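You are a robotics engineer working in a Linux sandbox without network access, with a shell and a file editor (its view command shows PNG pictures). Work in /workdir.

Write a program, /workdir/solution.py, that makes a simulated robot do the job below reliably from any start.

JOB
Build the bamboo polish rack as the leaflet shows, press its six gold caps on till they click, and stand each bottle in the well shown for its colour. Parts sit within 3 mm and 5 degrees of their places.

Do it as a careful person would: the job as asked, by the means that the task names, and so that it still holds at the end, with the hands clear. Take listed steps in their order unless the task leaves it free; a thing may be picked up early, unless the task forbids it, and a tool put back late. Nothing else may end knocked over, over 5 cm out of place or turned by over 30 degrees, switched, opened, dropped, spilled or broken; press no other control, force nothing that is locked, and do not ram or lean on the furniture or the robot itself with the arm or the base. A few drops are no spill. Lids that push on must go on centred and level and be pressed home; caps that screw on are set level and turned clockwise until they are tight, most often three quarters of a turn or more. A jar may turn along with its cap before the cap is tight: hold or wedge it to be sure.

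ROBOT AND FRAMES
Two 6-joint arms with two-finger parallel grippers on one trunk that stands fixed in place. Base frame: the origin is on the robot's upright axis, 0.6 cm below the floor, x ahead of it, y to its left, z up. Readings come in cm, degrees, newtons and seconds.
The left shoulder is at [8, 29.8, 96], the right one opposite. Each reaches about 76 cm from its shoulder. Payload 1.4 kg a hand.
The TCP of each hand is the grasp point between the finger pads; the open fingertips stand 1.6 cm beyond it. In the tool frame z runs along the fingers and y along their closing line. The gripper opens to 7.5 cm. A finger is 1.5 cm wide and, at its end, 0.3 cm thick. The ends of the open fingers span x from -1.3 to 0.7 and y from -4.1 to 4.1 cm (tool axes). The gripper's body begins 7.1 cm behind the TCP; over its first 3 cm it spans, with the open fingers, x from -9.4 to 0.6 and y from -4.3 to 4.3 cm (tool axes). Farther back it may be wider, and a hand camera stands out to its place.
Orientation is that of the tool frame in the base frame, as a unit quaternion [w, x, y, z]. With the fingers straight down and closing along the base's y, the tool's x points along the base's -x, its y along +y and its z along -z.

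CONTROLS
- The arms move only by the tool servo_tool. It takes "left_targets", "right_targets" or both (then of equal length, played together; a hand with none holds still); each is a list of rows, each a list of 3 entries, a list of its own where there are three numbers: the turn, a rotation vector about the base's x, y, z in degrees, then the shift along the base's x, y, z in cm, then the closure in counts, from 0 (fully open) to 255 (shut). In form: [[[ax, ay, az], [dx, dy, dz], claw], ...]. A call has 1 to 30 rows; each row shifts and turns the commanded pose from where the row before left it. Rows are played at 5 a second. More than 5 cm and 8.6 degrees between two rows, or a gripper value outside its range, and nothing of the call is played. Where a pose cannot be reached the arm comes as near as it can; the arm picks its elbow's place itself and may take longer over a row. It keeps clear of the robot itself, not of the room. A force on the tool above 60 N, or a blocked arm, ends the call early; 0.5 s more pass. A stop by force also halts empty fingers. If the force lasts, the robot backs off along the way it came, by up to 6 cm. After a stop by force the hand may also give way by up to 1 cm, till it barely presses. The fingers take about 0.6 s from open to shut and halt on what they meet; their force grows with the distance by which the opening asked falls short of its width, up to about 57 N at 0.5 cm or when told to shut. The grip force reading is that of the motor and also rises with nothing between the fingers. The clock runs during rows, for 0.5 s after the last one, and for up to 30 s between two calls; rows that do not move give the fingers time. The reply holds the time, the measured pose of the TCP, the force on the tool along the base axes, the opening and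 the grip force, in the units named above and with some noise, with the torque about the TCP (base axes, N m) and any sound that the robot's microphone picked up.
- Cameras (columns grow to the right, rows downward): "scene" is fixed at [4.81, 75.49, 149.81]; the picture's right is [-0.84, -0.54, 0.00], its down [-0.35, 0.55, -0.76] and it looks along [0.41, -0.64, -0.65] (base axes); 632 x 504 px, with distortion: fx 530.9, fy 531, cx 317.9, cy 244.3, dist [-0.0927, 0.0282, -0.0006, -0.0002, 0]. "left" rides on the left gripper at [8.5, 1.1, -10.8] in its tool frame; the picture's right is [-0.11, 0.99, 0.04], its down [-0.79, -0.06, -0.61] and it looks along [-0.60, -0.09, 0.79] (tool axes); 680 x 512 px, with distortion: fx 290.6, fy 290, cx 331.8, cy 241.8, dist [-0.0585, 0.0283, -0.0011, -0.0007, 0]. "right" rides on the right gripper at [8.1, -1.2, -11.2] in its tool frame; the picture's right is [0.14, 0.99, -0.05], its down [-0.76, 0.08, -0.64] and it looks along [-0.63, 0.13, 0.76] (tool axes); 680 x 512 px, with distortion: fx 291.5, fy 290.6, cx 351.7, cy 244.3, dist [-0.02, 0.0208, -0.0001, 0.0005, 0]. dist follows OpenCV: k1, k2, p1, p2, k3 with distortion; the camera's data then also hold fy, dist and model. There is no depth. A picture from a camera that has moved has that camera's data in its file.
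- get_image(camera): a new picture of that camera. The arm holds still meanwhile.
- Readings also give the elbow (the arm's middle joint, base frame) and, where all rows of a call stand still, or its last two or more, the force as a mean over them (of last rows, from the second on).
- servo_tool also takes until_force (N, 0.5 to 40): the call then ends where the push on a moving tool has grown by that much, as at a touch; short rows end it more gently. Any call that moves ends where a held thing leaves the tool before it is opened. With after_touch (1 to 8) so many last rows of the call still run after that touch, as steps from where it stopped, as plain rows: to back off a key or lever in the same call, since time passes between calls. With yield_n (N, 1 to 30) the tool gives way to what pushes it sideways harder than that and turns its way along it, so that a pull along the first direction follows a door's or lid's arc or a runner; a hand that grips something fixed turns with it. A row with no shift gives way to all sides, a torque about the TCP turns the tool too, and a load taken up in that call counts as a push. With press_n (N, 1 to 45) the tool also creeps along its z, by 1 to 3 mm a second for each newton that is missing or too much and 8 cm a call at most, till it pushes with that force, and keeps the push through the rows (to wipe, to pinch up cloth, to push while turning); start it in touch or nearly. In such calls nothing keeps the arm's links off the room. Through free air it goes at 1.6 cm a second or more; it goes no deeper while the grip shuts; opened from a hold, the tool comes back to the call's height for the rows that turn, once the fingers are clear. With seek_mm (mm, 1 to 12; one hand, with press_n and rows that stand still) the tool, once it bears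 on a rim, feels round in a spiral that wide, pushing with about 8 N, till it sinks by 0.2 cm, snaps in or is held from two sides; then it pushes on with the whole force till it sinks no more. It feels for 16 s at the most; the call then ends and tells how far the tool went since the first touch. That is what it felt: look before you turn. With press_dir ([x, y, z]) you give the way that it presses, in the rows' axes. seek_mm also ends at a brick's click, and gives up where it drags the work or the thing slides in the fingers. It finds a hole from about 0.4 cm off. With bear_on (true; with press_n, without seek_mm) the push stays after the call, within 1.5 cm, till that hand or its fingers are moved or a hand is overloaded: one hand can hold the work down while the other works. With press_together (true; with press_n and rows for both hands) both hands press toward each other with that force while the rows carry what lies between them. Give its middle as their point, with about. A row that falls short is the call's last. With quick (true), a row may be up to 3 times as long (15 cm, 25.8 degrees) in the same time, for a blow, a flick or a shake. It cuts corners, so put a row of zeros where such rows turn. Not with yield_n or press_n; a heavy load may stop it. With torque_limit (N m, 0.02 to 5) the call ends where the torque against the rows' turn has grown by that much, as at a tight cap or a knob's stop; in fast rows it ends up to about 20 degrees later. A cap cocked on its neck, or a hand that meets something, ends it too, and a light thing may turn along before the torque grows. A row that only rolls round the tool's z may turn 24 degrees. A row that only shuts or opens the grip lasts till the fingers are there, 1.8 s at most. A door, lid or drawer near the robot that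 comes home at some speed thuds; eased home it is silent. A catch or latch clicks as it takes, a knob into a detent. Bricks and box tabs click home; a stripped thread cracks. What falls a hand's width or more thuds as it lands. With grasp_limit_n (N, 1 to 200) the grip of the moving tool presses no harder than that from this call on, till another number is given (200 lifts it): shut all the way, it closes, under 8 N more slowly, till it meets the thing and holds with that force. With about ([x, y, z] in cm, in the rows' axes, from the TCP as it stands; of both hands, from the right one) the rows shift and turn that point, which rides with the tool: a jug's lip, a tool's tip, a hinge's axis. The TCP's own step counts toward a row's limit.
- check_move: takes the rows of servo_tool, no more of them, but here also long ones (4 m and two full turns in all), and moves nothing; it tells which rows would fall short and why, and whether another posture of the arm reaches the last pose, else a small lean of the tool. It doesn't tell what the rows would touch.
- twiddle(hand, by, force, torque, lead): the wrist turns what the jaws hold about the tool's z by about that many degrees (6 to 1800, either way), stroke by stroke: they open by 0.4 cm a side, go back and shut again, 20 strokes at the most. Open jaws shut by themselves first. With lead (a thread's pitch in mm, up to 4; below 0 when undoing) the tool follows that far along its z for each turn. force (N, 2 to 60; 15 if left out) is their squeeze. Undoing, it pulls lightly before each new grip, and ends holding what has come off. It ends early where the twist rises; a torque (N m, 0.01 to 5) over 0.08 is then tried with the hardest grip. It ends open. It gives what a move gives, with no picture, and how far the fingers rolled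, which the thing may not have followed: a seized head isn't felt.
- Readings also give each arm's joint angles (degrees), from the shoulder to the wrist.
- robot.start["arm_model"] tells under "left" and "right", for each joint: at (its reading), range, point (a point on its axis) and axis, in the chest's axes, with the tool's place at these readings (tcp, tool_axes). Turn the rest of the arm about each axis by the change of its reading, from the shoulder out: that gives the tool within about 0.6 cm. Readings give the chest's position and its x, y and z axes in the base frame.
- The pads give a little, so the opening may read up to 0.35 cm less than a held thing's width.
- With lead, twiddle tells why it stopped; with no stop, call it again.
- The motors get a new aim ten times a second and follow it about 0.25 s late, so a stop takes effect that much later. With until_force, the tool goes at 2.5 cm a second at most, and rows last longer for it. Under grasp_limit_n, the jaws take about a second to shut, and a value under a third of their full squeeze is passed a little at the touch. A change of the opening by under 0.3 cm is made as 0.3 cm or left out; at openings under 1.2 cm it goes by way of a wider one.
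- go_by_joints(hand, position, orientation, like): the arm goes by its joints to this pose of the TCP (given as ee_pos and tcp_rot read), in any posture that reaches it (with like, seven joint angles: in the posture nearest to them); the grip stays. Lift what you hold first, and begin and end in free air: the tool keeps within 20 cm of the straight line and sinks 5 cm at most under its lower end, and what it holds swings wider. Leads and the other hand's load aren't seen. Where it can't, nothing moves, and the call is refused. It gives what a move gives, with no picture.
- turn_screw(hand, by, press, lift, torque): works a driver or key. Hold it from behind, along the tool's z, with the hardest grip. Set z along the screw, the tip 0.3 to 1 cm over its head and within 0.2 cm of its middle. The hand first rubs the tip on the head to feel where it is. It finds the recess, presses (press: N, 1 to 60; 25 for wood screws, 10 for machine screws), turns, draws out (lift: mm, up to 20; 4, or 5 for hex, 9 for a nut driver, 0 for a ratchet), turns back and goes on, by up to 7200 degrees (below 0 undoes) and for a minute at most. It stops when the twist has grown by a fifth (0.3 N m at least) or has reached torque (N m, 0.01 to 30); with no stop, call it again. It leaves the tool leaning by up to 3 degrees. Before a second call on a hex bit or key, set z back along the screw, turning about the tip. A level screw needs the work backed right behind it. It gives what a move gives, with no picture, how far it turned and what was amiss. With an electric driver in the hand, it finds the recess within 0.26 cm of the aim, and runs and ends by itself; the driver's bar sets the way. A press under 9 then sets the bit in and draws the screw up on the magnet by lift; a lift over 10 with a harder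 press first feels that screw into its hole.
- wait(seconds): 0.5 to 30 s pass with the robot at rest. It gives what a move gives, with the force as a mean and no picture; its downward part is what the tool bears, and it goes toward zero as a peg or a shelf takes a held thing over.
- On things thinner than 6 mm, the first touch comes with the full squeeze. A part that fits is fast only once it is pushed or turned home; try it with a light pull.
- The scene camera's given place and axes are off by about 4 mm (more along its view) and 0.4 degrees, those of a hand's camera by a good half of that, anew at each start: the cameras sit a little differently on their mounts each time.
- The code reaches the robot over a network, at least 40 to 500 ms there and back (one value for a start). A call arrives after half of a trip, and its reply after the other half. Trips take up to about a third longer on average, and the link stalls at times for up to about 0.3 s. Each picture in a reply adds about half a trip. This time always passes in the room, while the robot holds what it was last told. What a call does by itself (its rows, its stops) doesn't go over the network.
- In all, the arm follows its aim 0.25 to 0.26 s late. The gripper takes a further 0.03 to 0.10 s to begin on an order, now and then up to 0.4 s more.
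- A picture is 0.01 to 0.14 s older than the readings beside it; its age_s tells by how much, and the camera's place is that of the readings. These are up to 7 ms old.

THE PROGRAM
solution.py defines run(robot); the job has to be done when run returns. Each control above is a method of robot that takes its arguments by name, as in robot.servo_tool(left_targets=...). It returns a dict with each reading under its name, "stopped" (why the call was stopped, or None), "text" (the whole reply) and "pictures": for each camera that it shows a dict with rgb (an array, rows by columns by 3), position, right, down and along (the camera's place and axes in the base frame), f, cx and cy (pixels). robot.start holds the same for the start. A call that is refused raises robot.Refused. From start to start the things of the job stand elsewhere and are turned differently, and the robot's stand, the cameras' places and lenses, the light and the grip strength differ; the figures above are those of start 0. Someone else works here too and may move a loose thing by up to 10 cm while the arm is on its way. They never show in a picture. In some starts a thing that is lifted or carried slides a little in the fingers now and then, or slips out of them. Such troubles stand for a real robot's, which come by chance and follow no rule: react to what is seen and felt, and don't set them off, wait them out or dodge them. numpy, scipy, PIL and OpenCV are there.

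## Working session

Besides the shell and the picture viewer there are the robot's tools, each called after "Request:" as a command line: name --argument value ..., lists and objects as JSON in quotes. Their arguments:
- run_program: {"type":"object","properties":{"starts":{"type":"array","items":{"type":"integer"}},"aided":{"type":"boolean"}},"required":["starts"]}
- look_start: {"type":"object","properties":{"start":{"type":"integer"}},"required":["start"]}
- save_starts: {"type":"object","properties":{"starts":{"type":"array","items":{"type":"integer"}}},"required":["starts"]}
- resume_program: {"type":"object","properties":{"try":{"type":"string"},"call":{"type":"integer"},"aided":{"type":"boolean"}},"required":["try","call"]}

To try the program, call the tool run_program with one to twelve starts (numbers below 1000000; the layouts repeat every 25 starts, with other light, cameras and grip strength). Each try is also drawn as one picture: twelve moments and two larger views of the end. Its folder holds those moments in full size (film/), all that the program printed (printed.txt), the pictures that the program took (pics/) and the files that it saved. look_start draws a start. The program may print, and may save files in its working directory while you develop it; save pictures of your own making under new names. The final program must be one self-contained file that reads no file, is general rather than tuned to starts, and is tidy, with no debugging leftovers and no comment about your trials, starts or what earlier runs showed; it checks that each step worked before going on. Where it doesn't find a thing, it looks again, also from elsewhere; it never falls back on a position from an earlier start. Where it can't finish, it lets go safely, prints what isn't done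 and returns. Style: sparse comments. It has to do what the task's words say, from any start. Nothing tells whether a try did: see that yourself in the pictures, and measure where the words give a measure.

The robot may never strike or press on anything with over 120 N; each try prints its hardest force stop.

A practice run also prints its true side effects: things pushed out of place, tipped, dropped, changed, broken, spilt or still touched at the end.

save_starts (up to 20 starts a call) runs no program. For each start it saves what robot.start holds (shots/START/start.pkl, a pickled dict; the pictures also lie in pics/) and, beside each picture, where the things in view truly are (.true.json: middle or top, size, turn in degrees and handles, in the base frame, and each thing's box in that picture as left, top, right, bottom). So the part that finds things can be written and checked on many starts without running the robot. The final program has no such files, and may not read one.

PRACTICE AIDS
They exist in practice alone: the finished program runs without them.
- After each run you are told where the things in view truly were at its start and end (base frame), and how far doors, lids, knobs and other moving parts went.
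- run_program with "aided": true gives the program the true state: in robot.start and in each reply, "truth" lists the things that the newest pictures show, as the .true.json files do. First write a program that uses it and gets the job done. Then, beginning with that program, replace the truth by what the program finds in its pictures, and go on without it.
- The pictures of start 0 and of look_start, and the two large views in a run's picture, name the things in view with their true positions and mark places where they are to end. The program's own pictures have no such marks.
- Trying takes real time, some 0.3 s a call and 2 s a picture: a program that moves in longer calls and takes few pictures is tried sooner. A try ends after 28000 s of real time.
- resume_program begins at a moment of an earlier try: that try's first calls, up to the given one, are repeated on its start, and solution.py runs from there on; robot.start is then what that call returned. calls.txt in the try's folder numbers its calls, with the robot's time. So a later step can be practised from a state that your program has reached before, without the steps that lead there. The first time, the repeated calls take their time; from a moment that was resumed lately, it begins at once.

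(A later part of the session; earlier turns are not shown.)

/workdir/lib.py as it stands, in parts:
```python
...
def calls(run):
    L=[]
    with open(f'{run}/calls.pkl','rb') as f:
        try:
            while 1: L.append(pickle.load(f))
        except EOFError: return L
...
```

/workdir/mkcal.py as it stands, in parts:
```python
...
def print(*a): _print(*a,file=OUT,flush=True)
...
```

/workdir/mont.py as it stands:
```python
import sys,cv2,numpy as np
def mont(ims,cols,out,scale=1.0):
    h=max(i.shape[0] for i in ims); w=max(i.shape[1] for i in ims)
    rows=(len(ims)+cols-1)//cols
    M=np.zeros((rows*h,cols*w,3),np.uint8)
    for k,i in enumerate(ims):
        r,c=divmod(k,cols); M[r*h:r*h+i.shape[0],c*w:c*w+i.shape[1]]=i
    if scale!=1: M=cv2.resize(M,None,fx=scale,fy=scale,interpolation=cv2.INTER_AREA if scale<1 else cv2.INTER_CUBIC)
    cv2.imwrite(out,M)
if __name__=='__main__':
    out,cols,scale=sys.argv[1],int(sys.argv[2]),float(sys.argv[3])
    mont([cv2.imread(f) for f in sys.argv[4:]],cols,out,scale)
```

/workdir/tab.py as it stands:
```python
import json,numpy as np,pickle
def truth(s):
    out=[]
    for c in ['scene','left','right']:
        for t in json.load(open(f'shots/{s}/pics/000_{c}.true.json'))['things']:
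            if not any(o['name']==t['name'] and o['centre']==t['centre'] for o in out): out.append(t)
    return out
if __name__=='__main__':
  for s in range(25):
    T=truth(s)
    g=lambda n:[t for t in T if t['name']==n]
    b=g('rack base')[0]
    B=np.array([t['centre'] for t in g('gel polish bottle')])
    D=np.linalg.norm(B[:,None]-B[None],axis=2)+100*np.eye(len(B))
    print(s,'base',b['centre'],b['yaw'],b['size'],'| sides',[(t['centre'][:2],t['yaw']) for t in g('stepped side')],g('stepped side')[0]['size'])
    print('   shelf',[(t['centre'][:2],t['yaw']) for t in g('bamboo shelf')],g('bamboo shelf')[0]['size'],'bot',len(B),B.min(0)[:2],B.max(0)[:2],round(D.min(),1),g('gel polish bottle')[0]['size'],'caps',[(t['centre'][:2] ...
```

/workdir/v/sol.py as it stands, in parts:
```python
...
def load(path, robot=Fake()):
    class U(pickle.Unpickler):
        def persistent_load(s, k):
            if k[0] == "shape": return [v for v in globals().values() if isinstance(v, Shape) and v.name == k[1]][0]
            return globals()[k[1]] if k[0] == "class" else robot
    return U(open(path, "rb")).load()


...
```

```bash
cd /workdir && cat parts/j_job.py parts/z_dev.py x_job.py build.py
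```

```text
# ---------------------------------------------------------------- the job

BASE_DRAG = 2.5
TRIES = 8
PLACES = ([(SIDE, end) for end in (1, -1)] + [(SHELF, row) for row in range(3)]
          + [(CAP, row, end) for row in (2, 1, 0) for end in (-1, 1)]
          + [(BOTTLE, row, column) for row in (2, 1, 0) for column in (2, 1, 0)])


def between_pads(shape, local, point):
    """A part's pose in the tool once the closing fingers have centred and aligned it."""
    across = local[1, :3]
    across = unit(across * (1, 1, 0)) if not shape.period else np.round(across * (np.abs(across) == np.abs(across).max()) / np.abs(across).max())
    grip = apply(local, point)
    turn = np.cross(local[:3, :3] @ across, (0, 1, 0)) / RAD
    return shift(0, -grip[1], 0) @ about(rot(turn * (np.linalg.norm(turn) < (4 if shape is CAP else 20))), grip) @ local


class Job:
    def __init__(self, robot):
        self.bench = Bench(robot)
        self.world, self.planner = self.bench.world, Planner(self.bench)
        self.bottles, self.built, self.clicked = [], {}, set()

    def peg(self, end, row, height):
        """A point on a peg's axis, at a height above its step."""
        return apply(self.world.place_of(self.built[SIDE, end]), np.array([0, ROW_Y[row], STEP_TOP[row] + height]) * self.world.scale)

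    def seat(self, place):
        """The pose that a part has to take, going by the parts that are already there."""
        shape, *index = place
        base, s = self.bench.base.local, self.world.scale
        if shape is SIDE:
            return base @ shift(index[0] * SLOT_X * s, 0, SLOT_FLOOR * s)
        if shape is SHELF:
            a, b = (self.peg(end, index[0], PEG_HEIGHT) for end in (-1, 1))
            return pose(rz(np.arctan2(*(b - a)[1::-1]) / RAD), (a + b) / 2 - UP * PEG_HEIGHT * s)
        if shape is CAP:
            return pose(base[:3, :3], self.peg(index[1], index[0], PEG_HEIGHT) - UP * (PEG_HEIGHT - SHELF_TOP) * s)
        return self.world.place_of(self.built[SHELF, index[0]]) @ shift(WELL_X[index[1]] * s, 0, WELL_FLOOR * s)

    def confirm(self, thing, arm):
        """Makes sure, just before the hand comes down, that nothing has been moved."""
        expected = self.world.middle_of(thing)
        arm.look()
        note("  before grip", thing.fit, np.linalg.norm(self.world.middle_of(thing) - expected))  # dev
        if thing.just_found:
            thing.lost |= thing.fits_worse(0.55, 0.3)
        else:
            thing.lost |= thing.fits_worse(0.8, 0.55) or np.linalg.norm(self.world.middle_of(thing) - expected) > 1
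        if any(other.lost for other in self.world.things):
            raise Trouble("a part isn't where it was")

    def grasp(self, thing, stop):
        arm, hold, world = self.bench.use(stop.arm.hand), stop.hold, self.world
        world.reframe(thing, inv(world.place_of(thing)) @ stop.T)
        arm.open_on_the_way(hold.opening)
        arm.travel(arm.joints(raised(stop.T @ hold.tool, stop.height)))
        self.confirm(thing, arm)
        if thing.shape is BASE:
            arm.slide(raised(thing.local @ hold.tool, 1.3))
            arm.look()
            arm.slide(raised(thing.local @ hold.tool, 1.0))
            arm.trim(0.1)
        arm.slide(world.place_of(thing) @ hold.tool)
        arm.trim(0.12)
        arm.grip(0)
        note("  grip", arm.width, hold.width, arm.reply[arm.hand + "_grasp_force"])  # dev
        if abs(arm.width - hold.width) > 0.4:
            arm.grip(max(hold.opening, arm.width + 1))
            thing.lost = True
            raise Trouble(f"the {thing.shape.name} wasn't gripped")

    def pick(self, thing, stop):
        arm, world = stop.arm, self.world
        self.grasp(thing, stop)
        world.hand_over(thing, arm.hand, arm.hand, arm.q)
        world.constrain(thing, between_pads(thing.shape, thing.local, stop.hold.point), (0, 1, 0, 1, 0, 1),
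                        (0.4, 1.0, 0.4, 0.05, 0.04, 0.05), PAD * UP)
        arm.held, arm.hold, arm.picked_at, thing.just_found = thing, stop.hold, arm.q, False
        arm.lift(3.5, learn=0.7)
        arm.look()

    def inspect(self, arm):
        """Looks how the held part sits in the fingers, over the bare spot that it came from."""
        arm.lift(2, learn=0)
        arm.travel(arm.lifted(arm.picked_at, 6))
        self.world.loosen(arm.held, after_slide(arm.held.shape), PAD * UP)
        arm.look()

    def release(self, arm, carrier, height):
        thing, arm.held = arm.held, None
        self.world.hand_over(thing, carrier, arm.hand, arm.q)
        self.world.loosen(thing, np.array([1, 1, 0.5, 0.06, 0.06, 0.08]))
        arm.grip(arm.hold.opening)
        arm.lift(height)
        arm.look()

    def put_down(self, stop):
        arm = stop.arm
        fitting = Fitting(arm, shift(*stop.T[:3, 3]), stop.T, np.zeros(3), (0, 0, 0), (0, 0, 3))
        arm.travel(arm.joints(fitting.tool()))
        arm.look()
        fitting.then(3, offset=(0, 0, 0.5)).then(3, offset=(0, 0, 0)).then(1, force=(0, 0, -1)).go()
        self.release(arm, None, stop.height)

    def insert(self, thing, place, stop):
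        arm, s = stop.arm, self.world.scale
        entry, fit = FITS[thing.shape]
        pivot, turn, offset = entry(s)
        way = pose(rz(round(yaw_of(inv(self.seat(place)) @ stop.T) / 15) * 15))

        def poised(height):
            seat = self.seat(place)
            return Fitting(arm, seat, seat @ way, pivot, turn, offset + UP * height)

        def still_held_as(known):
            arm.look()
            ends = thing.shape.skin * s * (1 if thing.shape.period else UP)
            note("  slid", np.linalg.norm(apply(known, ends) - apply(thing.local, ends), axis=1).max())  # dev
            return np.linalg.norm(apply(known, ends) - apply(thing.local, ends), axis=1).max() < 0.4 and not thing.fits_worse(0.5, 0.3)

        def go_in(wary):
            known = thing.local
            arm.travel(arm.joints(poised(3.5).tool()))
            for height in (0.9, 0.6):
                if not still_held_as(known) and wary:
                    return False
                self.check_base()
                fitting = poised(height)
                arm.slide(fitting.tool())
            arm.trim(0.1)
            keep("fit", self, place, stop, fitting)  # dev
            self.world.loosen(self.bench.base, on_table(0.15, 0.6))
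            return fit(fitting, s)

        for wary in (True, True, False):
            if go_in(wary):
                break
            note("MISFIT", thing.shape.name)  # dev
            self.inspect(arm)
        else:
            raise Trouble(f"the {thing.shape.name} wouldn't go in")
        self.world.reframe(thing, inv(way))
        self.release(arm, self.bench.base, stop.height)
        if not self.sits(thing, place):
            self.world.loosen(thing, np.array([3, 3, 1, 0.2, 0.2, 0.2]))
            arm.open_on_the_way(FULL_OPENING)
            for way in SEARCH_LOOKS:
                if arm.look_at(self.world.middle_of(thing), [way]) and self.sits(thing, place):
                    break
            else:
                thing.lost = thing.fit is None or thing.fits_worse(0.6, 0.4)
                raise Trouble(f"the {thing.shape.name} doesn't sit in its place")
        self.built[place] = thing

    def rake(self, thing):
        """Draws a far part nearer with the shut fingers."""
        def fingers(offset):
            return pose(R, self.world.top_of(thing) + offset - R @ touch)

        arm, R, touch, stroke = self.planner.rake(thing)
        note("RAKE", thing.shape.name, self.world.top_of(thing), 180 - lean_of(R), touch)  # dev
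        self.bench.use(arm.hand).open_on_the_way(3)
        arm.travel(arm.joints(fingers(3 * UP)))
        self.confirm(thing, arm)
        arm.grip(0)
        arm.slide(fingers(0.6 * UP))
        arm.look()
        arm.slide(fingers(0.4 * UP))
        arm.trim(0.1)
        path = [arm.joints(fingers(share * stroke)) for share in np.r_[0, 0, 0, np.linspace(0, 1, 14), 1, 1]]
        force = (0.1 * stroke - UP) * (0.7 if thing.shape is CAP else 2)
        thing.lost = True
        arm.play(path, [arm.push_for(q, force * (min(1, k / 8), min(1, k / 8), min(1, k / 2)), touch) for k, q in enumerate(path)])
        thing.local = shift(*stroke) @ thing.local
        arm.lift(4, learn=0)
        self.bench.find_again(thing)

    def check_base(self):
        base = self.bench.base
        if base.lost or base.fits_worse(0.3, 0) and all(thing.fit is None or thing.fits_worse(0.4, 0.4) for thing in self.built.values()):
            base.lost = True
            raise Trouble("the base isn't where it was")

    def sits(self, thing, place):
        """Whether the last picture shows the part in its place."""
        off = inv(self.seat(place)) @ self.world.place_of(thing)
        note("  seated", twist_of(off), thing.fit)  # dev
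        seen = thing.fit is not None and not thing.fits_worse(0.6, 0.4)
        return seen and np.linalg.norm(off[:2, 3]) < 0.3 and abs(off[2, 3]) < 0.4 and lean_of(off) < (3 if thing.shape.period else 6)

    def fetch_base(self):
        """Clears a way and drags the bare base by its rim to within a short reach."""
        world, base = self.world, self.bench.base
        for _ in range(3):
            way, blocking = self.planner.base_move()
            self.planner.kept_free = way
            if not way:
                break
            for thing in sorted(blocking, key=lambda thing: -thing.shape.skin[:, 2].max()):
                pick, put = self.planner.aside(thing)
                note("ASIDE", thing.shape.name, pick.arm.hand, pick.T[:2, 3], put.T[:2, 3])  # dev
                self.pick(thing, pick)
                self.put_down(put)
            keep("step", self)  # dev
            stop = self.planner.base_grip(way)
            arm = stop.arm
            self.grasp(base, stop)
            start, in_hand = base.local, inv(arm.tool()) @ base.local
            step = (way[-1] - start)[:3, 3]
            shares = (1 - np.cos(np.linspace(0, np.pi, 8 + int(np.linalg.norm(step))))) / 2
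            path = [arm.joints(blend(start, way[-1], share) @ inv(in_hand)) for share in shares]
            base.lost = True
            arm.play(path, [arm.push_for(q, BASE_DRAG * unit(step), in_hand[:3, 3]) for q in path])
            arm.play([arm.q] * 3)
            world.put(base, None, level(arm.tool() @ in_hand, 0), on_table(0.5, 3))
            arm.grip(stop.hold.opening)
            arm.lift(4)
            arm.open_on_the_way(FULL_OPENING)
            arm.look_at(base.local[:3, 3], SEARCH_LOOKS[:2])
            note("dragged", arm.hand, base.local[:2, 3], yaw_of(base.local), base.fit)  # dev
        self.planner.kept_free = []

    def press(self, cap):
        """Presses a cap from straight above, ever harder, till it clicks. Pressed off centre, it cocks and needs another try."""
        def fingers(height):
            return pose(R, self.world.top_of(cap) + UP * height - R @ (FINGERTIPS + (0, aside, 0)))

        def bear(forces):
            arm.play([q] * len(forces), [arm.push_for(q, -1.12 * force * UP, FINGERTIPS) for force in forces])

        hand, R = self.planner.presser(cap)
        arm = self.bench.use(hand)
        for aside in (0, 0.17, -0.17):
            arm.open_on_the_way(4)
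            arm.travel(arm.joints(fingers(2)))
            arm.look()
            arm.grip(0)
            arm.slide(fingers(0.4))
            arm.trim(0.08)
            arm.slide(fingers(0), learn=0)
            q, clicks = arm.aim, arm.clicks
            bear([1, 4, 9, 14])
            for force in (20, 26, 31, 35, 39, 43, 46, 49, 52):
                bear([force] * 2)
                if arm.clicks > clicks or arm.overdrive() > 14.6 or np.linalg.norm(arm.reply[hand + "_force"]) > 49:
                    break
            note("  press", hand, aside, force, arm.reply[hand + "_force"], arm.overdrive(), arm.clicks > clicks)  # dev
            bear(np.linspace(force, 0, 8))
            arm.slide(fingers(2), learn=0)
            if arm.clicks > clicks:
                self.clicked.add(cap)
                return
        raise Trouble("a cap didn't click")

    def install(self, place):
        shape, *index = place
        if shape is BOTTLE:
            thing = self.bottles[3 * (2 - index[0]) + index[1]]
        else:
            thing = min(self.loose(shape), key=self.remoteness)
        for _ in range(4):
            pick, put, final = self.planner.carry(thing, self.seat(place))
            if not pick:
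                self.rake(thing)
                continue
            note("CARRY", shape.name, self.world.things.index(thing), index, pick.arm.hand, "tilt", round(180 - lean_of(pick.hold.tool)), pick.hold.point, pick.cost, put.cost, final)  # dev
            self.pick(thing, pick)
            if final:
                return self.insert(thing, place, put)
            self.put_down(put)
        raise Trouble(f"a {shape.name} couldn't be brought to its place")

    def remoteness(self, thing):
        middle = self.world.middle_of(thing)
        return 0 if thing.carrier else np.linalg.norm(middle - mount_of(self.bench.nearest_arm(middle).hand))

    def loose(self, shape):
        return [thing for thing in self.world.all(shape) if thing not in self.built.values()]

    def free_hands(self):
        """After a trouble: backs off, and puts down whatever is still in the fingers."""
        for arm in self.bench.arms.values():
            if arm.held and arm.width < arm.hold.width - 0.6:
                self.world.hand_over(arm.held, None, arm.hand, arm.q)
                arm.held.lost, arm.held = True, None
            if arm.tool()[2, 3] < 18:
                arm.glide([arm.lifted(arm.q, height) for height in (1.5, 3)], 0.5, 0)
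            if arm.held:
                self.put_down(self.planner.aside(arm.held, [Stop(arm, arm.hold, arm.tool(), 0, 0)])[1])

    def attempt(self, action, *arguments):
        for left in reversed(range(TRIES)):
            try:
                if left < TRIES - 1:
                    self.free_hands()
                keep("step", self)  # dev
                for thing in self.world.things:
                    if thing.lost:
                        self.bench.find_again(thing)
                return action(*arguments)
            except Trouble as trouble:
                note("TROUBLE", trouble)  # dev
                if not left:
                    raise

    def build(self):
        self.bottles = self.bottles or self.bench.survey()
        if not self.built:
            self.attempt(self.fetch_base)
        for place in PLACES:
            if DEV.get("stop") == len(self.built): return  # dev
            if place[0] is BOTTLE:
                for cap in [self.built[CAP, row, end] for end in (1, -1) for row in range(3)]:
                    if cap not in self.clicked:
                        self.attempt(self.press, cap)
            if place not in self.built:
                self.attempt(self.install, place)
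        for arm in self.bench.arms.values():
            arm.park()


# ---------------------------------------------------------------- development only
import os, pickle, time, copy, sys, traceback
np.set_printoptions(precision=2, suppress=True, linewidth=200)
DEV = {"out": None, "n": 0, "t0": time.time(), "draw": True}


def note(*a):
    print(f"[{DEV['n']}]", *[round(float(x), 2) if isinstance(x, (float, np.floating)) else x for x in a], file=DEV["out"], flush=True)


class Recorder:
    def __init__(s, robot, n=0):
        s.robot, s.start, s.Refused = robot, robot.start, robot.Refused
        DEV["out"] = open("out.txt", "w"); DEV["n"] = n; s.log = open("calls.pkl", "wb"); s.put("start", {}, robot.start)
    def put(s, name, kw, r):
        pickle.dump((DEV["n"], name, kw, dict(r, pictures={c: {k: v for k, v in p.items() if k != "rgb"} for c, p in r["pictures"].items()})), s.log); s.log.flush()
    def __getattr__(s, name):
        def call(**kw):
            DEV["n"] += 1
            r = getattr(s.robot, name)(**kw); s.put(name, kw, r)
            if name != "get_image":
                extra = [l for l in r["text"].split("\n") if l.strip() and not l.startswith(("left_", "right_", "chest", "clock", "left joints", "right joints", "stops so far"))]
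                if extra: note("TEXT", extra)
            return r
        return call


class Pick(pickle.Pickler):
    def persistent_id(s, o):
        if isinstance(o, Shape): return ("shape", o.name)
        if isinstance(o, type) and globals().get(o.__name__) is o: return ("class", o.__name__)
        if type(o).__name__ in ("Recorder", "Replay", "Fake"): return ("robot", 0)
    def reducer_override(s, o):
        if isinstance(o, View): return object.__new__, (View,), dict(o.__dict__, cache={})
        return NotImplemented


class Fake: pass


def load(path, robot=Fake()):
    class U(pickle.Unpickler):
        def persistent_load(s, k):
            if k[0] == "shape": return [v for v in globals().values() if isinstance(v, Shape) and v.name == k[1]][0]
            return globals()[k[1]] if k[0] == "class" else robot
    return U(open(path, "rb")).load()


def keep(tag, *state):
    if DEV["out"]:
        os.makedirs("state", exist_ok=True)
        with open(f"state/{DEV['n']:03d}_{tag}.pkl", "wb") as f: Pick(f).dump(state)


def overlay(w, view, z=1, mask=False):
    im = view.rgb[..., ::-1].copy()
    if mask: im[cv2.morphologyEx(view.clear.astype(np.uint8), cv2.MORPH_GRADIENT, np.ones((2, 2))) > 0] = (255, 100, 0)
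    im = cv2.resize(im, None, fx=z, fy=z, interpolation=cv2.INTER_CUBIC); tool = view.pose @ inv(w.bracket(view.hand))
    th = [t for t in w.things if not t.lost and (t.carrier == view.hand or t.carrier not in SIGN)]
    pl = [(t.shape, w.place_of(t, tool)) for t in th]
    for t, (s, T) in zip(th, pl):
        p, uv, n = w.visible_outline(view, s, T, pl)
        if not len(uv): continue
        d, f = view.find_edges(uv, n, np.full(len(uv), 2.))
        for u, g in zip(uv, f & (abs(d) < 1.2)): cv2.circle(im, tuple((((u + .5) * z - .5) * 16).round().astype(int)), 10, (0, 255, 0) if g else (0, 0, 255), -1, cv2.LINE_AA, 4)
    return im


def saw(w, view):
    bad = [f"{t.shape.name}{w.things.index(t)}:{t.fit:.2f}" for t in w.things if t.fit is not None and (t.fit < 0.4 or t.carrier in SIGN)]
    if bad: note("  fit", *bad)
    if DEV["out"] and DEV["draw"]:
        os.makedirs("ov", exist_ok=True); cv2.imwrite(f"ov/{DEV['n']:03d}.jpg", overlay(w, view), [1, 88])
STATE = None; STOP = None
def run(robot):
    DEV['stop'] = STOP
    try:
        if STATE:
            robot = Recorder(robot, int(os.path.basename(STATE).split('_')[0])); job = load('/workdir/runs/' + STATE, robot)[0]
            job.planner.kept_free = []
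        else:
            robot = Recorder(robot); job = Job(robot)
        job.build()
    except Exception: note(traceback.format_exc()); print('FAIL')
    keep('end', job)
    note('time', time.time() - DEV['t0'], time.process_time())
import glob,sys
def source(dev=True):
    s=''.join(open(f).read() for f in sorted(glob.glob('/workdir/parts/[a-y]_*.py')))
    if dev: return s+open('/workdir/parts/z_dev.py').read()
    return ''.join(l for l in s.splitlines(True) if not l.rstrip().endswith('# dev'))
if __name__=='__main__':
    a=sys.argv[1:]
    s=source('final' not in a)
    for x in a:
        if x.endswith('.py'): s+=open(x).read()
        elif '=' in x: s+=x+'\n'
    open('/workdir/solution.py','w').write(s); compile(s,'solution.py','exec'); print(len(s.splitlines()),'lines')
```

```bash
cd /workdir && cat parts/e_leaflet.py && cat lib.py | head -80 && cat ev.py tl lg
```

```text
# ---------------------------------------------------------------- the leaflet

PLAN_CORNERS = np.array([(-1, 1, 0), (1, 1, 0), (1, -1, 0), (-1, -1, 0)]) * (4.1, 3.13, 0)


def brown_quads(view):
    """Corners of four-sided brown patches: top left, top right, bottom right, bottom left."""
    brown = cv2.morphologyEx((view.paint("wood") > 0).astype(np.uint8), cv2.MORPH_CLOSE, np.ones((3, 3)))
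    for contour in cv2.findContours(brown, cv2.RETR_LIST, cv2.CHAIN_APPROX_NONE)[0]:
        if cv2.contourArea(contour) < 500:
            continue
        hull = cv2.convexHull(contour)
        corners = cv2.approxPolyDP(hull, 0.04 * cv2.arcLength(hull, True), True)[:, 0].astype(np.float32)
        if len(corners) != 4 or not 0.9 < cv2.contourArea(contour) / cv2.contourArea(corners) < 1.15:
            continue
        rim = contour[:, 0] + 4 * unit(contour[:, 0] - corners.mean(0))
        if np.mean(view.at(view.paint("wood"), rim) < 0) < 0.93:
            continue
        if cv2.contourArea(corners, True) < 0:
            corners = corners[::-1]
        rise = (unit(view.rays(corners)) @ view.pose[:3, :3].T)[:, 2]
        yield np.roll(corners, -np.argmax(rise + np.roll(rise, -1)), 0)


class Plan:
    """A sighting of the leaflet's view from above: its pose, and the nine colours from the back row to the front."""

    def __init__(self, view, corners):
        square = np.float32([(0, 0), (236, 0), (236, 180), (0, 180)])
        flat = cv2.warpPerspective(view.rgb, cv2.getPerspectiveTransform(corners, square), (237, 181), flags=cv2.INTER_CUBIC)
        y, x = np.mgrid[-24:25, -24:25]
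        radius = np.hypot(x, y)
        rim, wood = np.abs(radius - 15.5) < 2, (np.abs(radius - 22) < 2) & (np.abs(y) < 18)
        red = np.log(flat[..., 0] + 4.0)
        contrast = cv2.filter2D(red, -1, wood / wood.sum() - rim / rim.sum())
        rings, self.tones = [], []
        for row, column in itertools.product((37, 90, 143), (66, 118, 170)):
            window = contrast[row - 6:row + 7, column - 6:column + 7]
            down, right = np.array(np.unravel_index(window.argmax(), window.shape)) - 6 + (row, column)
            rings.append(window.max())
            self.tones.append(tone_of(flat[down - 24:down + 25, right - 24:right + 25][radius < 11].mean(0)) - view.grey)
        self.clarity = min(rings)
        self.pixels = cv2.contourArea(corners)
        _, turn, offset = cv2.solvePnP(PLAN_CORNERS, view.rays(corners)[:, :2].copy(), np.eye(3), None, flags=cv2.SOLVEPNP_IPPE)
        self.pose = view.pose @ pose(cv2.Rodrigues(turn)[0], offset[:, 0])
        self.rays = unit(view.rays(corners)) @ view.pose[:3, :3].T
        self.corners = view.pose[:3, 3] + self.rays * np.linalg.norm(apply(self.pose, PLAN_CORNERS) - view.pose[:3, 3], axis=1)[:, None]


def leaflet_pose(plans):
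    """The pose at which the sightings' rays through the corners meet."""
    weights = np.array([np.eye(3) - 0.99 * plan.rays[:, :, None] * plan.rays[:, None] for plan in plans])
    a, b, c, d = np.linalg.solve(weights.sum(0), (weights @ np.array([plan.corners for plan in plans])[..., None]).sum(0))[..., 0]
    right = unit((b + c - a - d) * (1, 1, 0))
    normal = unit(np.cross(right, a + b - c - d))
    return pose(np.c_[right, np.cross(normal, right), normal], (a + b + c + d) / 4)


def tone_of(rgb):
    r, g, b = np.log(np.asarray(rgb, float) + 4)
    return np.array([r - g, g - b, max(r, g, b)])


def find_plans(views):
    plans = [Plan(view, corners) for view in views for corners in brown_quads(view)]
    plans = [plan for plan in plans if plan.clarity > 0.1 and plan.pose[0, 2] < -0.6 and 1 < plan.pose[2, 3] < 14]
    return sorted(plans, key=lambda plan: -plan.clarity * plan.pixels ** 0.5)


def bottle_tone(world, T, views):
    """The colour of the body of the bottle at T, from the side that each view faces."""
    placed = [(thing.shape, world.place_of(thing)) for thing in world.standing()]
    around = np.vstack([ring((0, 0, z), 1.4, 24)[:, :3] for z in (1.0, 1.5, 2.0, 2.5)])
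    points = apply(T, around * world.scale)
    tones = []
    for view in views:
        eye = view.pose[:3, 3]
        facing = (unit(around * (1, 1, 0)) @ T[:3, :3].T * unit(eye - points)).sum(1) > 0.3
        uv = view.pixels(points[facing & ~world.hidden(points, eye, placed)])
        uv = uv[view.at(view.clear, uv)]
        if len(uv) > 8 and np.linalg.norm(eye - T[:3, 3]) < 55:
            tones.append(tone_of(np.median(view.at(view.rgb, uv), 0)) - view.grey)
    return np.median(tones, 0) if tones else None


def colour_features(tones):
    """Hue and saturation as a point in a disc, and how pale the colour is; alike for print and paint."""
    red, yellow, light = np.array(tones).T
    rgb = np.exp(np.c_[red, 0 * red, -yellow])
    rgb /= rgb.max(1, keepdims=True)
    hue = unit(np.c_[rgb @ (1, -0.5, -0.5), rgb @ (0, 0.866, -0.866)])
    saturation = 1 - rgb.min(1)
    saturation /= np.median(saturation)
    pale = light + np.log(rgb.mean(1))
    return np.c_[hue * np.minimum(saturation / 0.6, 1)[:, None], 0.4 * saturation, 0.15 * (pale - pale.mean()) / pale.std()]


def match_colours(shown, painted):
    """For each colour on the leaflet, the index of the bottle that has it."""
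    cost = ((colour_features(shown)[:, None] - colour_features(painted)) ** 2).sum(2)
    return linear_sum_assignment(cost)[1]
import build,pickle,time,glob,json,os,sys
open('/workdir/v/sol.py','w').write(build.source()); sys.path.insert(0,'/workdir/v')
import sol
from sol import *
from mont import mont
from tab import truth
np.set_printoptions(precision=2,suppress=True,linewidth=170)
def calls(run):
    L=[]
    with open(f'{run}/calls.pkl','rb') as f:
        try:
            while 1: L.append(pickle.load(f))
        except EOFError: return L
_P={}
def picfile(run,n,c=None):
    if n==0: return f'{run}/pics/000_{c}.png'
    if run not in _P:
        N=[c[0] for c in calls(run) if c[1]=='get_image']
        _P[run]=dict(zip(N,sorted(glob.glob(f'{run}/pics/*.png'),key=lambda f:int(os.path.basename(f).split('_')[0]))[-len(N):]))
    return _P[run][n]
def withpics(run,n,r):
    return dict(r,pictures={c:dict(p,rgb=cv2.imread(picfile(run,n,c))[...,::-1].copy()) for c,p in r['pictures'].items()})
class Replay:
    class Refused(Exception): pass
    def __init__(s,run,n=0):
        s.run=run; s.L={c[0]:c for c in calls(run)}; DEV['n']=n; s.start=withpics(run,n,s.L[n][3]) if n==0 else s.L[n][3]
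    def __getattr__(s,name):
        def call(**kw):
            DEV['n']+=1; n,nm,k,r=s.L[DEV['n']]; assert nm==name,(n,nm,name)
            return withpics(s.run,n,r)
        return call
def topmap(b,z=5):
    w=b.world; r=np.clip(b.room,-1,6); im=cv2.resize(np.where(r>0,120+r*15,30).astype(np.uint8),None,fx=z,fy=z,interpolation=0); im=np.dstack([im]*3)
    P=lambda p:((p[:,[1,0]]-(TABLE_AREA[2],TABLE_AREA[0])+.5)*z).astype(np.int32)
    for sh,T in w.furniture: cv2.polylines(im,[cv2.convexHull(P(apply(T,sh.hulls[0])))],True,(0,0,255))
    for t in w.standing():
        c={'base':(60,150,220),'side':(20,70,140),'shelf':(80,190,240),'cap':(0,255,255),'bottle':(200,0,200)}[t.shape.name]
        for h in t.shape.hulls: cv2.fillConvexPoly(im,cv2.convexHull(P(apply(w.place_of(t),h*w.scale))),c)
    return im[::-1,::-1].copy()
def swatch(tones):
    t=np.array(tones); c=np.exp(np.c_[-t[:,1],0*t[:,0],t[:,0]]); c=c/c.max(1,keepdims=True)*np.exp(t[:,2:])*130
    return cv2.resize(np.clip(c,0,255).astype(np.uint8).reshape(3,3,3),None,fx=25,fy=25,interpolation=0)
def tracks(run,first=None):
    """per servo call: n, hand, commanded joints per row, reached joints before and after"""
    C=(calls(first[0])[:first[1]+1] if first else [])+calls(run)[1 if first else 0:]; cmd={h:read_pose(C[0][3],h) for h in SIGN}; last=C[0][3]; out=[]
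    for n,name,kw,r in C[1:]:
        if name!='servo_tool': continue
        for h in SIGN:
            if h+'_targets' in kw:
                Q=[ik(h,cmd[h])]
                for a,d,c in kw[h+'_targets']: cmd[h]=pose(rot(a)@cmd[h][:3,:3],cmd[h][:3,3]+d); Q.append(ik(h,cmd[h]))
                if all(q is not None for q in Q): out.append((n,h,np.array(Q),ik(h,read_pose(last,h)),ik(h,read_pose(r,h))))
        last=r
    return out
def viewof(run,n,w,width=None):
    C={c[0]:c for c in calls(run)}; r=withpics(run,n,C[n][3]); h,p=next(iter(r['pictures'].items()))
    k=n
    while C[k][1]=='get_image': k-=1
    v=View(h,p,ik(h,camera_pose(p)@inv(w.brackets[h])),C[k][3][h+'_grip_width']); w.locate(v); return v
def crop(im,c,z,r=(340,256)):
    im=cv2.copyMakeBorder(im,r[1],r[1],r[0],r[0],0); x,y=np.clip((np.array(c)*z).astype(int),0,(680*z,512*z)); return im[y:y+2*r[1],x:x+2*r[0]]
import sys; from lib import *
# events: things that moved while no gripper was near, and in-hand slides
for run in sys.argv[1:]:
    C=calls('runs/'+run); prev=None; tool={}; width={}; last={}
    for n,name,kw,r in C:
        for h in SIGN:
            if h+'_ee_pos' in r: tool[h]=read_pose(r,h); width[h]=(r[h+'_grip_width'],r[h+'_grasp_force'])
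        cur=[(t['name'],np.array(t['centre']),t['tilt'],t['yaw']) for t in r.get('truth') or []]
        if prev is None: prev=list(cur)
        for a,c,tl,yw in cur:
            same=[k for k,p in enumerate(prev) if p[0]==a]
            d=[np.linalg.norm(prev[k][1]-c) for k in same]
            if same and min(d)<0.4: prev[same[np.argmin(d)]]=(a,c,tl,yw); continue
            gone=[k for k in same if all(np.linalg.norm(prev[k][1]-e[1])>0.4 for e in cur if e[0]==a)]
            held=[h for h in SIGN if width[h][1]>20 and np.linalg.norm(tool[h][:3,3]-c)<(13 if 'base' in a else 8)]
            k=min(gone,key=lambda k:np.linalg.norm(prev[k][1]-c)-100*(prev[k][2]=='held')) if gone else None
            if not held and k is not None and ('cap' not in a or np.linalg.norm(prev[k][1]-c)<11): print(run,n,name,a,prev[k][1],'->',c,tl,'(was held)' if prev[k][2]=='held' else '')
            e=(a,c,'held' if held else tl,yw)
            if k is None or 'cap' in a and not held and prev[k][2]!='held': prev.append(e)
            else: prev[k]=e
#!/bin/bash
# terse log: only carries and troubles
f=/workdir/runs/$1/out.txt
grep -E "CARRY|ASIDE|MISFIT|TROUBLE|GONE|refound|press|resync|TEXT|Error|Trouble|\] time|dragged|RAKE|VERIFY" $f | grep -v "heard: snap" | sed -E 's/np.float64//g; s/ +/ /g; s/\[ ?-?[0-9.]+ +-?[0-9.]+ +-?[0-9.]+ ?\] //; s/CARRY //' | cut -c1-${W:-150} | tail -${2:-200}
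#!/bin/bash
W=${W:-150} /workdir/log.sh $1 100000 | grep -v -e trim -e resnap -e "heard: snap" | sed 's/np.float64//g; s/asked.*//; s/  */ /g' | tail -${2:-100}
```

```bash
cd /workdir && awk -F'[][]' '$2>=446 && $2<=575' runs/046_start43/out.txt | cut -c1-200 | head -120
```

```text
[446]   seated [-0.52  0.7   0.25 -0.11 -0.08  0.33] 1.0
[446] CARRY bottle 13 [1, 1] left tilt 12 [0.   0.   4.97] 0.15 0.21 True
[448]   before grip 0.86 0.02
[449]   trim [-0.15 -0.07 -0.28]
[450]   trim [0.1  0.14 0.04]
[451]   trim [0.03 0.04 0.06]
[452]   grip 1.46 1.48 56.2
[454]   fit bottle13:0.96
[456]   fit bottle13:1.00
[456]   slid 0.02
[458]   fit bottle13:0.93
[458]   slid 0.04
[459]   trim [-0.14 -0.08  0.14]
[460]   trim [-0.02 -0.07  0.26]
[461]   trim [-0.06  0.01  0.04]
[462]   at [0.07 0.42 0.1 ] [-0.12 -0.19  0.41] F [4.3, -4.3, 3.1] asked (0, 0, 0) (0, 0, 0) (0, 0, -1) (0, 0, 0)
[462] MISFIT bottle
[465]   fit bottle13:0.96
[467]   fit bottle13:0.96
[467]   slid 0.02
[469]   fit bottle13:0.89
[469]   slid 0.08
[470]   trim [ 0.07 -0.02  0.04]
[471]   at [-0.2   0.43  0.35] [-0.16 -0.13  0.41] F [-3.8, 2.6, 3.0] asked (0, 0, 0) (0, 0, 0) (0, 0, -1) (0, 0, 0)
[471] MISFIT bottle
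[474]   fit bottle13:1.00
[476]   fit bottle13:1.00
[476]   slid 0.01
[478]   fit bottle13:0.93
[478]   slid 0.03
[479]   trim [ 0.02 -0.06  0.11]
[480]   trim [ 0.04 -0.04  0.1 ]
[481]   at [-0.16  0.13  0.02] [-0.06 -0.17  0.44] F [3.7, -3.6, 3.2] asked (0, 0, 0) (0, 0, 0) (0, 0, -1) (0, 0, 0)
[481] MISFIT bottle
[484]   fit bottle13:0.93
[484] TROUBLE the bottle wouldn't go in
[487]   fit bottle13:0.93
[488]   at [-0.01 -0.19  0.17] [0.03 0.03 0.14] F [0.8, 0.1, 3.5] asked (0, 0, 0) (0, 0, 0) (0, 0, -1) [0. 0. 0.]
[491] CARRY bottle 13 [1, 1] left tilt 12 [0.   0.   4.97] 0.15 0.21 True
[493]   before grip 0.95 0.01
[494]   trim [-0.07  0.08 -0.08]
[495]   trim [0.1  0.04 0.13]
[496]   trim [-0.    0.03  0.05]
[497]   grip 1.46 1.48 56.1
[499]   fit bottle13:1.00
[501]   fit bottle13:0.93
[501]   slid 0.01
[503]   fit bottle13:0.93
[503]   slid 0.03
[504]   trim [-0.06 -0.07  0.12]
[505]   trim [-0.02 -0.03  0.11]
[506]   at [-0.13  0.44  0.04] [-0.25 -0.08  0.39] F [-4.2, 2.6, 0.4] asked (0, 0, 0) (0, 0, 0) (0, 0, -1) (0, 0, 0)
[506] MISFIT bottle
[509]   fit bottle13:0.96
[511]   fit bottle13:0.96
[511]   slid 0.06
[513]   fit bottle13:0.93
[513]   slid 0.1
[514]   trim [ 0.06 -0.09  0.16]
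[515]   trim [ 0.06 -0.02  0.14]
[516]   trim [-0.02  0.05 -0.  ]
[517]   at [0.07 0.01 0.21] [-0.22 -0.08  0.42] F [-0.9, -0.5, 2.9] asked (0, 0, 0) (0, 0, 0) (0, 0, -1) (0, 0, 0)
[517] MISFIT bottle
[520]   fit bottle13:0.96
[522]   fit bottle13:0.96
[522]   slid 0.05
[524]   fit bottle13:0.93
[524]   slid 0.07
[525]   trim [ 0.05 -0.11  0.07]
[526]   trim [ 0.03 -0.1   0.13]
[527]   trim [-0.04  0.04  0.09]
[528]   at [-0.32  0.29  0.1 ] [-0.16 -0.11  0.39] F [-1.4, 0.6, 2.5] asked (0, 0, 0) (0, 0, 0) (0, 0, -1) (0, 0, 0)
[528] MISFIT bottle
[531]   fit bottle13:0.96
[531] TROUBLE the bottle wouldn't go in
[534]   fit bottle13:0.96
[535]   at [ 0.02 -0.33 -0.11] [0.14 0.02 0.08] F [0.9, -0.3, 3.4] asked (0, 0, 0) (0, 0, 0) (0, 0, -1) [0. 0. 0.]
[538] CARRY bottle 13 [1, 1] left tilt 12 [0.   0.   4.97] 0.15 0.21 True
[540]   before grip 0.95 0.01
[541]   trim [-0.05  0.02 -0.05]
[542]   grip 1.46 1.48 56.0
[544]   fit bottle13:0.93
[546]   fit bottle13:0.93
[546]   slid 0.03
[548]   fit bottle13:0.97
[548]   slid 0.05
[549]   trim [ 0.   -0.    0.08]
[550]   at [-0.22  0.29  0.5 ] [-0.21 -0.08  0.37] F [-1.4, 0.4, 2.9] asked (0, 0, 0) (0, 0, 0) (0, 0, -1) (0, 0, 0)
[550] MISFIT bottle
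[553]   fit bottle13:0.93
[555]   fit bottle13:0.93
[555]   slid 0.05
[557]   fit bottle13:0.96
[557]   slid 0.12
[558]   trim [-0.03  0.01  0.02]
[559]   at [-0.15  0.25  0.08] [-0.25 -0.06  0.46] F [0.0, -0.2, 2.9] asked (0, 0, 0) (0, 0, 0) (0, 0, -1) (0, 0, 0)
[559] MISFIT bottle
[562]   fit bottle13:0.93
[564]   fit bottle13:0.93
[564]   slid 0.02
[566]   fit bottle13:0.89
[566]   slid 0.07
[567]   trim [-0.07  0.09 -0.01]
[568]   trim [-0.02 -0.02  0.1 ]
[569]   at [-0.05  0.3  -0.19] [-0.21 -0.12  0.36] F [-1.4, 0.7, 2.9] asked (0, 0, 0) (0, 0, 0) (0, 0, -1) (0, 0, 0)
[572]   seated [-0.32  0.78 -0.2  -0.15 -0.02  0.38] 1.0
[572] CARRY bottle 8 [1, 0] left tilt 12 [0.   0.   4.97] 0.15 0.23 True
[574]   before grip 0.91 0.02
[575]   trim [-0.11 -0.05  0.02]
```

```bash
cd /workdir && for s in 43 30 44 6; do echo "== $s"; grep seated runs/046_start$s/out.txt | sed 's/  */ /g' | awk '{printf "%s | ", $0} END {print ""}' | sed 's/seated //g' | fold -w 220; done; cat > t42.py <<'E'
from lib import *
for s in (43,30,44,6):
    C=calls(f'runs/046_start{s}')
    job=load(sorted(glob.glob(f'runs/046_start{s}/state/*end.pkl'))[0])[0]
    print(s,'scale',job.world.scale)
    T=[c[3]['truth'] for c in C if c[3].get('truth')]
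    for t in T[-3][:16]:
        if 'polish' in t['name'] and 'rack' not in t['name'] or 'shelf' in t['name'] or 'bottle' in t['name']: print('  ',t['name'],t['centre'],t.get('size'),t['tilt'])
    if s==30: break
E
python3 t42.py
```

```text
== 43
[102] [ 0.33 -1.08 -0.57 0.07 -0.09 0.11] 0.95 | [135] [-0.06 -0.18 0.06 -0.01 -0. 0.06] 0.95 | [154] [-0.3 0.26 0.43 -0.01 0.07 -0.04] 0.94 | [172] [-0.42 0.39 0.36 0. 0.09 -0.06] 0.89 | [188] [ 0.26 0.11 0.15 0.01 0.13
 -0.04] 0.95 | [204] [ 0.33 0.39 -0.08 -0.13 0.15 0.11] 0.88 | [221] [-0.52 -0.02 -0.27 -0.04 0.1 0.29] 0.92 | [236] [ 0.06 -0. -0.33 -0.16 0.2 0.06] 0.96 | [251] [ 0.27 0.22 -0.35 -0.14 0.19 0.16] 0.96 | [267] [ 0.08 0.
48 -0.25 -0.15 0.13 0.05] 0.96 | [298] [-0.25 -0.03 0.17 -0.01 0.14 0.13] 0.81 | [390] [-0.65 0.68 0.13 -0.14 -0.1 0.3 ] 0.95 | [409] [-1.13 0.44 0.13 -0.05 -0.13 0.31] 0.97 | [427] [-0.73 0.04 0.17 -0.11 -0.13 0.36] 1.0
 | [446] [-0.52 0.7 0.25 -0.11 -0.08 0.33] 1.0 | [572] [-0.32 0.78 -0.2 -0.15 -0.02 0.38] 1.0 | [588] [-0.5 0.59 0. -0.11 -0.03 0.32] 1.0 | [648] [-0.69 0.95 0.02 -0.15 -0.06 0.38] 0.94 | [663] [-0.25 0.9 0.12 -0.11 0. 0
.39] 0.94 | [678] [-0.43 0.31 0.34 -0.19 -0.11 0.36] 0.97 | 
== 30
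[139] [ 0.49 -0.33 -0.15 -0.02 0.04 0.02] 0.9 | [171] [ 0.2 -0.27 0.11 0. -0. 0.02] 0.87 | [191] [-0.29 0.19 -0.06 0.04 0.01 -0.03] 0.89 | [212] [ 0.06 0.04 -0.03 0.04 0.05 -0.01] 0.94 | [246] [ 0.2 -0.59 0.06 0.09 -0.01
 -0.05] 0.94 | [264] [ 0.11 0.06 -0.32 0.09 0.12 0.18] 0.62 | [282] [-0.29 0.23 -0.08 -0.08 0.14 0.13] 0.92 | [311] [ 0.17 0.03 -0.06 0.02 0.07 0.18] 0.77 | [342] [-0.07 -0.44 -0.18 -0.01 0.1 0.13] 0.73 | [374] [ 0.46 0.
17 -0.19 0.02 0.1 0.12] 0.85 | [421] [ 0.12 -0.28 0.2 -0.01 0.12 0.12] 0.88 | [509] [-0.48 0.73 0.36 -0.03 -0.11 0.24] 1.0 | [527] [-0.17 0.25 -0.19 0.03 -0.1 0.23] 0.91 | [543] [-0.38 0.47 0.03 -0.07 -0.08 0.15] 0.94 | 
[562] [-1.31 0.18 -0.13 -0.04 -0.11 0.23] 1.0 | [580] [-1.22 -0.09 -0.09 -0.05 -0.14 0.24] 0.97 | [598] [-1.02 0.57 0.06 -0.06 -0.07 0.19] 0.85 | [615] [-0.24 0.84 0.21 -0.09 -0.02 0.22] 0.97 | [631] [-0.91 0.53 -0.3 -0.
09 -0.21 0.3 ] 0.85 | [651] [-1.1 0.37 0.38 -0.05 -0.21 0.24] 0.91 | 
== 44
[111] [ 0.2 0.4 0.06 -0.03 0.22 0.05] 0.89 | [142] [ 0.02 -0.3 -0.06 -0.02 0.01 0.04] 0.97 | [163] [ 0.13 0.35 0.01 -0.03 -0.01 -0.06] 0.9 | [185] [ 0.33 0.58 -0.32 0.02 -0.05 -0.05] 0.9 | [204] [ 0.26 0.47 0.21 -0.11 -0
.01 0.01] 0.88 | [220] [-0.03 0.11 0.53 -0.12 0.09 0.12] 0.81 | [235] [ 0.37 -0.26 -0.7 -0.05 0.13 0.17] 0.92 | [251] [-0.1 0.14 0.02 -0.02 0.11 0.12] 0.92 | [271] [-0.09 0. -0.3 -0.04 0.1 0.13] 0.92 | [286] [-0.07 -0.12
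 -0.14 -0.03 0.09 0.1 ] 0.96 | [317] [ 0.33 -0.29 -0.01 -0. 0.1 0.09] 0.88 | [401] [-0.89 -0.55 -0.02 0.04 -0.25 0.32] 1.0 | [419] [-0.83 -0.68 -0.08 -0.02 -0.1 0.19] 0.97 | [435] [-0.61 0.24 0.23 -0.08 -0.11 0.24] 0.97 
| [452] [-0.85 -0.27 0.38 0. -0.17 0.33] 0.97 | [471] [-0.16 -0.05 0.48 -0.13 -0.1 0.34] 0.97 | [488] [-0.81 0.04 0.19 -0.1 -0.1 0.25] 0.86 | [506] [-0.85 -0.88 0.1 0.06 -0.17 0.3 ] 0.91 | [526] [-0.18 0.39 0.22 -0.08 -0
.08 0.27] 0.82 | [542] [-0.47 0.77 -0.08 -0.11 -0.08 0.22] 0.97 | 
== 6
[215] [ 0.73 -0.53 -0.3 0.04 0.1 0.04] 0.94 | [248] [ 0.13 -0.29 -0.05 -0.04 -0.03 -0.01] 0.92 | [266] [-0.43 0.38 0.34 -0.02 -0.03 -0.04] 0.88 | [284] [-0.18 0.34 -0.06 -0.03 -0. -0.02] 0.86 | [301] [-0.14 0.41 -0.06 -0
.09 0.02 -0.01] 0.94 | [319] [-0. 0.15 -0.11 -0.17 0.12 0.14] 0.85 | [334] [ 0.26 0. -0.47 -0.06 0.13 0.15] 0.65 | [350] [-0.22 -0. -0.18 -0.05 0.11 0.13] 0.81 | [366] [-0.06 0.12 0.01 -0.07 0.1 0.13] 0.73 | [381] [ 0.39
 -0.02 -0.6 -0.08 0.3 -0.02] 0.81 | [383] [ 0.27 0.11 -0.58 -0.09 0.14 -0.04] 0.81 | [398] [-0.41 0.57 -0.11 -0.11 0.11 0.12] 0.88 | [472] [-0.48 0.53 0.2 -0.09 -0.2 0.29] 0.91 | [488] [-0.81 -0.08 -0.1 0.05 -0.12 0.22] 
0.97 | [507] [-0.87 0.12 -0.19 -0.04 -0.09 0.25] 1.0 | [525] [-0.11 0.44 -0.11 -0.03 -0.1 0.26] 1.0 | [542] [ 0.11 0.73 0.01 -0.09 -0.01 0.22] 0.97 | [558] [ 0.04 0.65 0.03 -0.03 0.01 0.24] 1.0 | [576] [-0.72 0.1 -0.13 -
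0. -0.11 0.24] 1.0 | [595] [-0.24 0.9 0.29 -0.11 -0.05 0.26] 0.97 | [614] [-0.72 -0.42 0.05 0.13 -0.12 0.3 ] 0.89 | 
43 scale 0.9549329094632492
   bamboo shelf [35.0, 3.3, 78.7] [20.7, 4.5, 1.2] 0
   gel polish bottle [34.8, 8.1, 81.8] [2.8, 2.8, 6.7] 0
   gel polish bottle [35.0, 3.2, 81.8] [2.8, 2.8, 6.7] 0
   gel polish bottle [35.2, -1.6, 81.8] [2.8, 2.8, 6.7] 0
   bamboo shelf [39.8, 3.4, 81.1] [20.7, 4.5, 1.2] 0
   gel polish bottle [39.6, 8.1, 84.3] [2.8, 2.8, 6.7] 0
   gel polish bottle [39.8, 3.4, 84.3] [2.8, 2.8, 6.7] 0
   gel polish bottle [40.0, -1.4, 84.3] [2.8, 2.8, 6.7] 0
   bamboo shelf [44.6, 3.6, 83.6] [20.7, 4.5, 1.2] 0
   gel polish bottle [44.4, 8.5, 86.8] [2.8, 2.8, 6.7] 0
   gel polish bottle [44.6, 3.6, 86.8] [2.8, 2.8, 6.7] 0
   gel polish bottle [44.8, -1.2, 86.8] [2.8, 2.8, 6.7] 0
30 scale 0.9362724110633777
   bamboo shelf [36.0, 16.7, 78.0] [20.2, 4.4, 1.1] 0
   gel polish bottle [35.7, 21.3, 81.1] [2.7, 2.7, 6.6] 0
   gel polish bottle [36.0, 16.7, 81.1] [2.7, 2.7, 6.6] 0
   gel polish bottle [36.3, 11.9, 81.1] [2.7, 2.7, 6.6] 0
   bamboo shelf [40.7, 17.0, 80.4] [20.2, 4.4, 1.1] 0
   gel polish bottle [40.4, 21.6, 83.5] [2.7, 2.7, 6.6] 0
   gel polish bottle [40.7, 17.0, 83.5] [2.7, 2.7, 6.6] 0
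   gel polish bottle [41.0, 12.3, 83.5] [2.7, 2.7, 6.6] 0
   bamboo shelf [45.3, 17.2, 82.8] [20.2, 4.4, 1.1] 0
   gel polish bottle [45.0, 21.9, 85.9] [2.7, 2.7, 6.6] 0
   gel polish bottle [45.3, 17.2, 85.9] [2.7, 2.7, 6.6] 0
   gel polish bottle [45.6, 12.5, 85.9] [2.7, 2.7, 6.6] 0
```

```bash
cd /workdir && cp -r parts v/parts_bak4 && cat ed.py && python3 ev.py 046_start43 046_start30 046_start44 046_start6 | grep -v "was held" | grep -v " cap " | head -20; python3 --version
```

```text
import glob
def sub(a,b,n=1):
    F=[f for f in glob.glob('/workdir/parts/*.py') if a in open(f).read()]
    c=sum(open(f).read().count(a) for f in F)
    assert c==n or (n is None and c), (c,a[:80])
    for f in F:
        s=open(f).read(); open(f,'w').write(s.replace(a,b))
def between(a,b,new):
    F=[f for f in glob.glob('/workdir/parts/*.py') if a in open(f).read()]; assert len(F)==1,(F,a)
    s=open(F[0]).read(); assert s.count(a)==1,a; i=s.index(a); j=s.index(b,i+len(a)) if b else len(s)
    open(F[0],'w').write(s[:i]+new+s[j:])
046_start30 209 servo_tool stepped side [40.3 25.4 79.5] -> [40.2 25.8 79.4] 0 
Python 3.13.15
```

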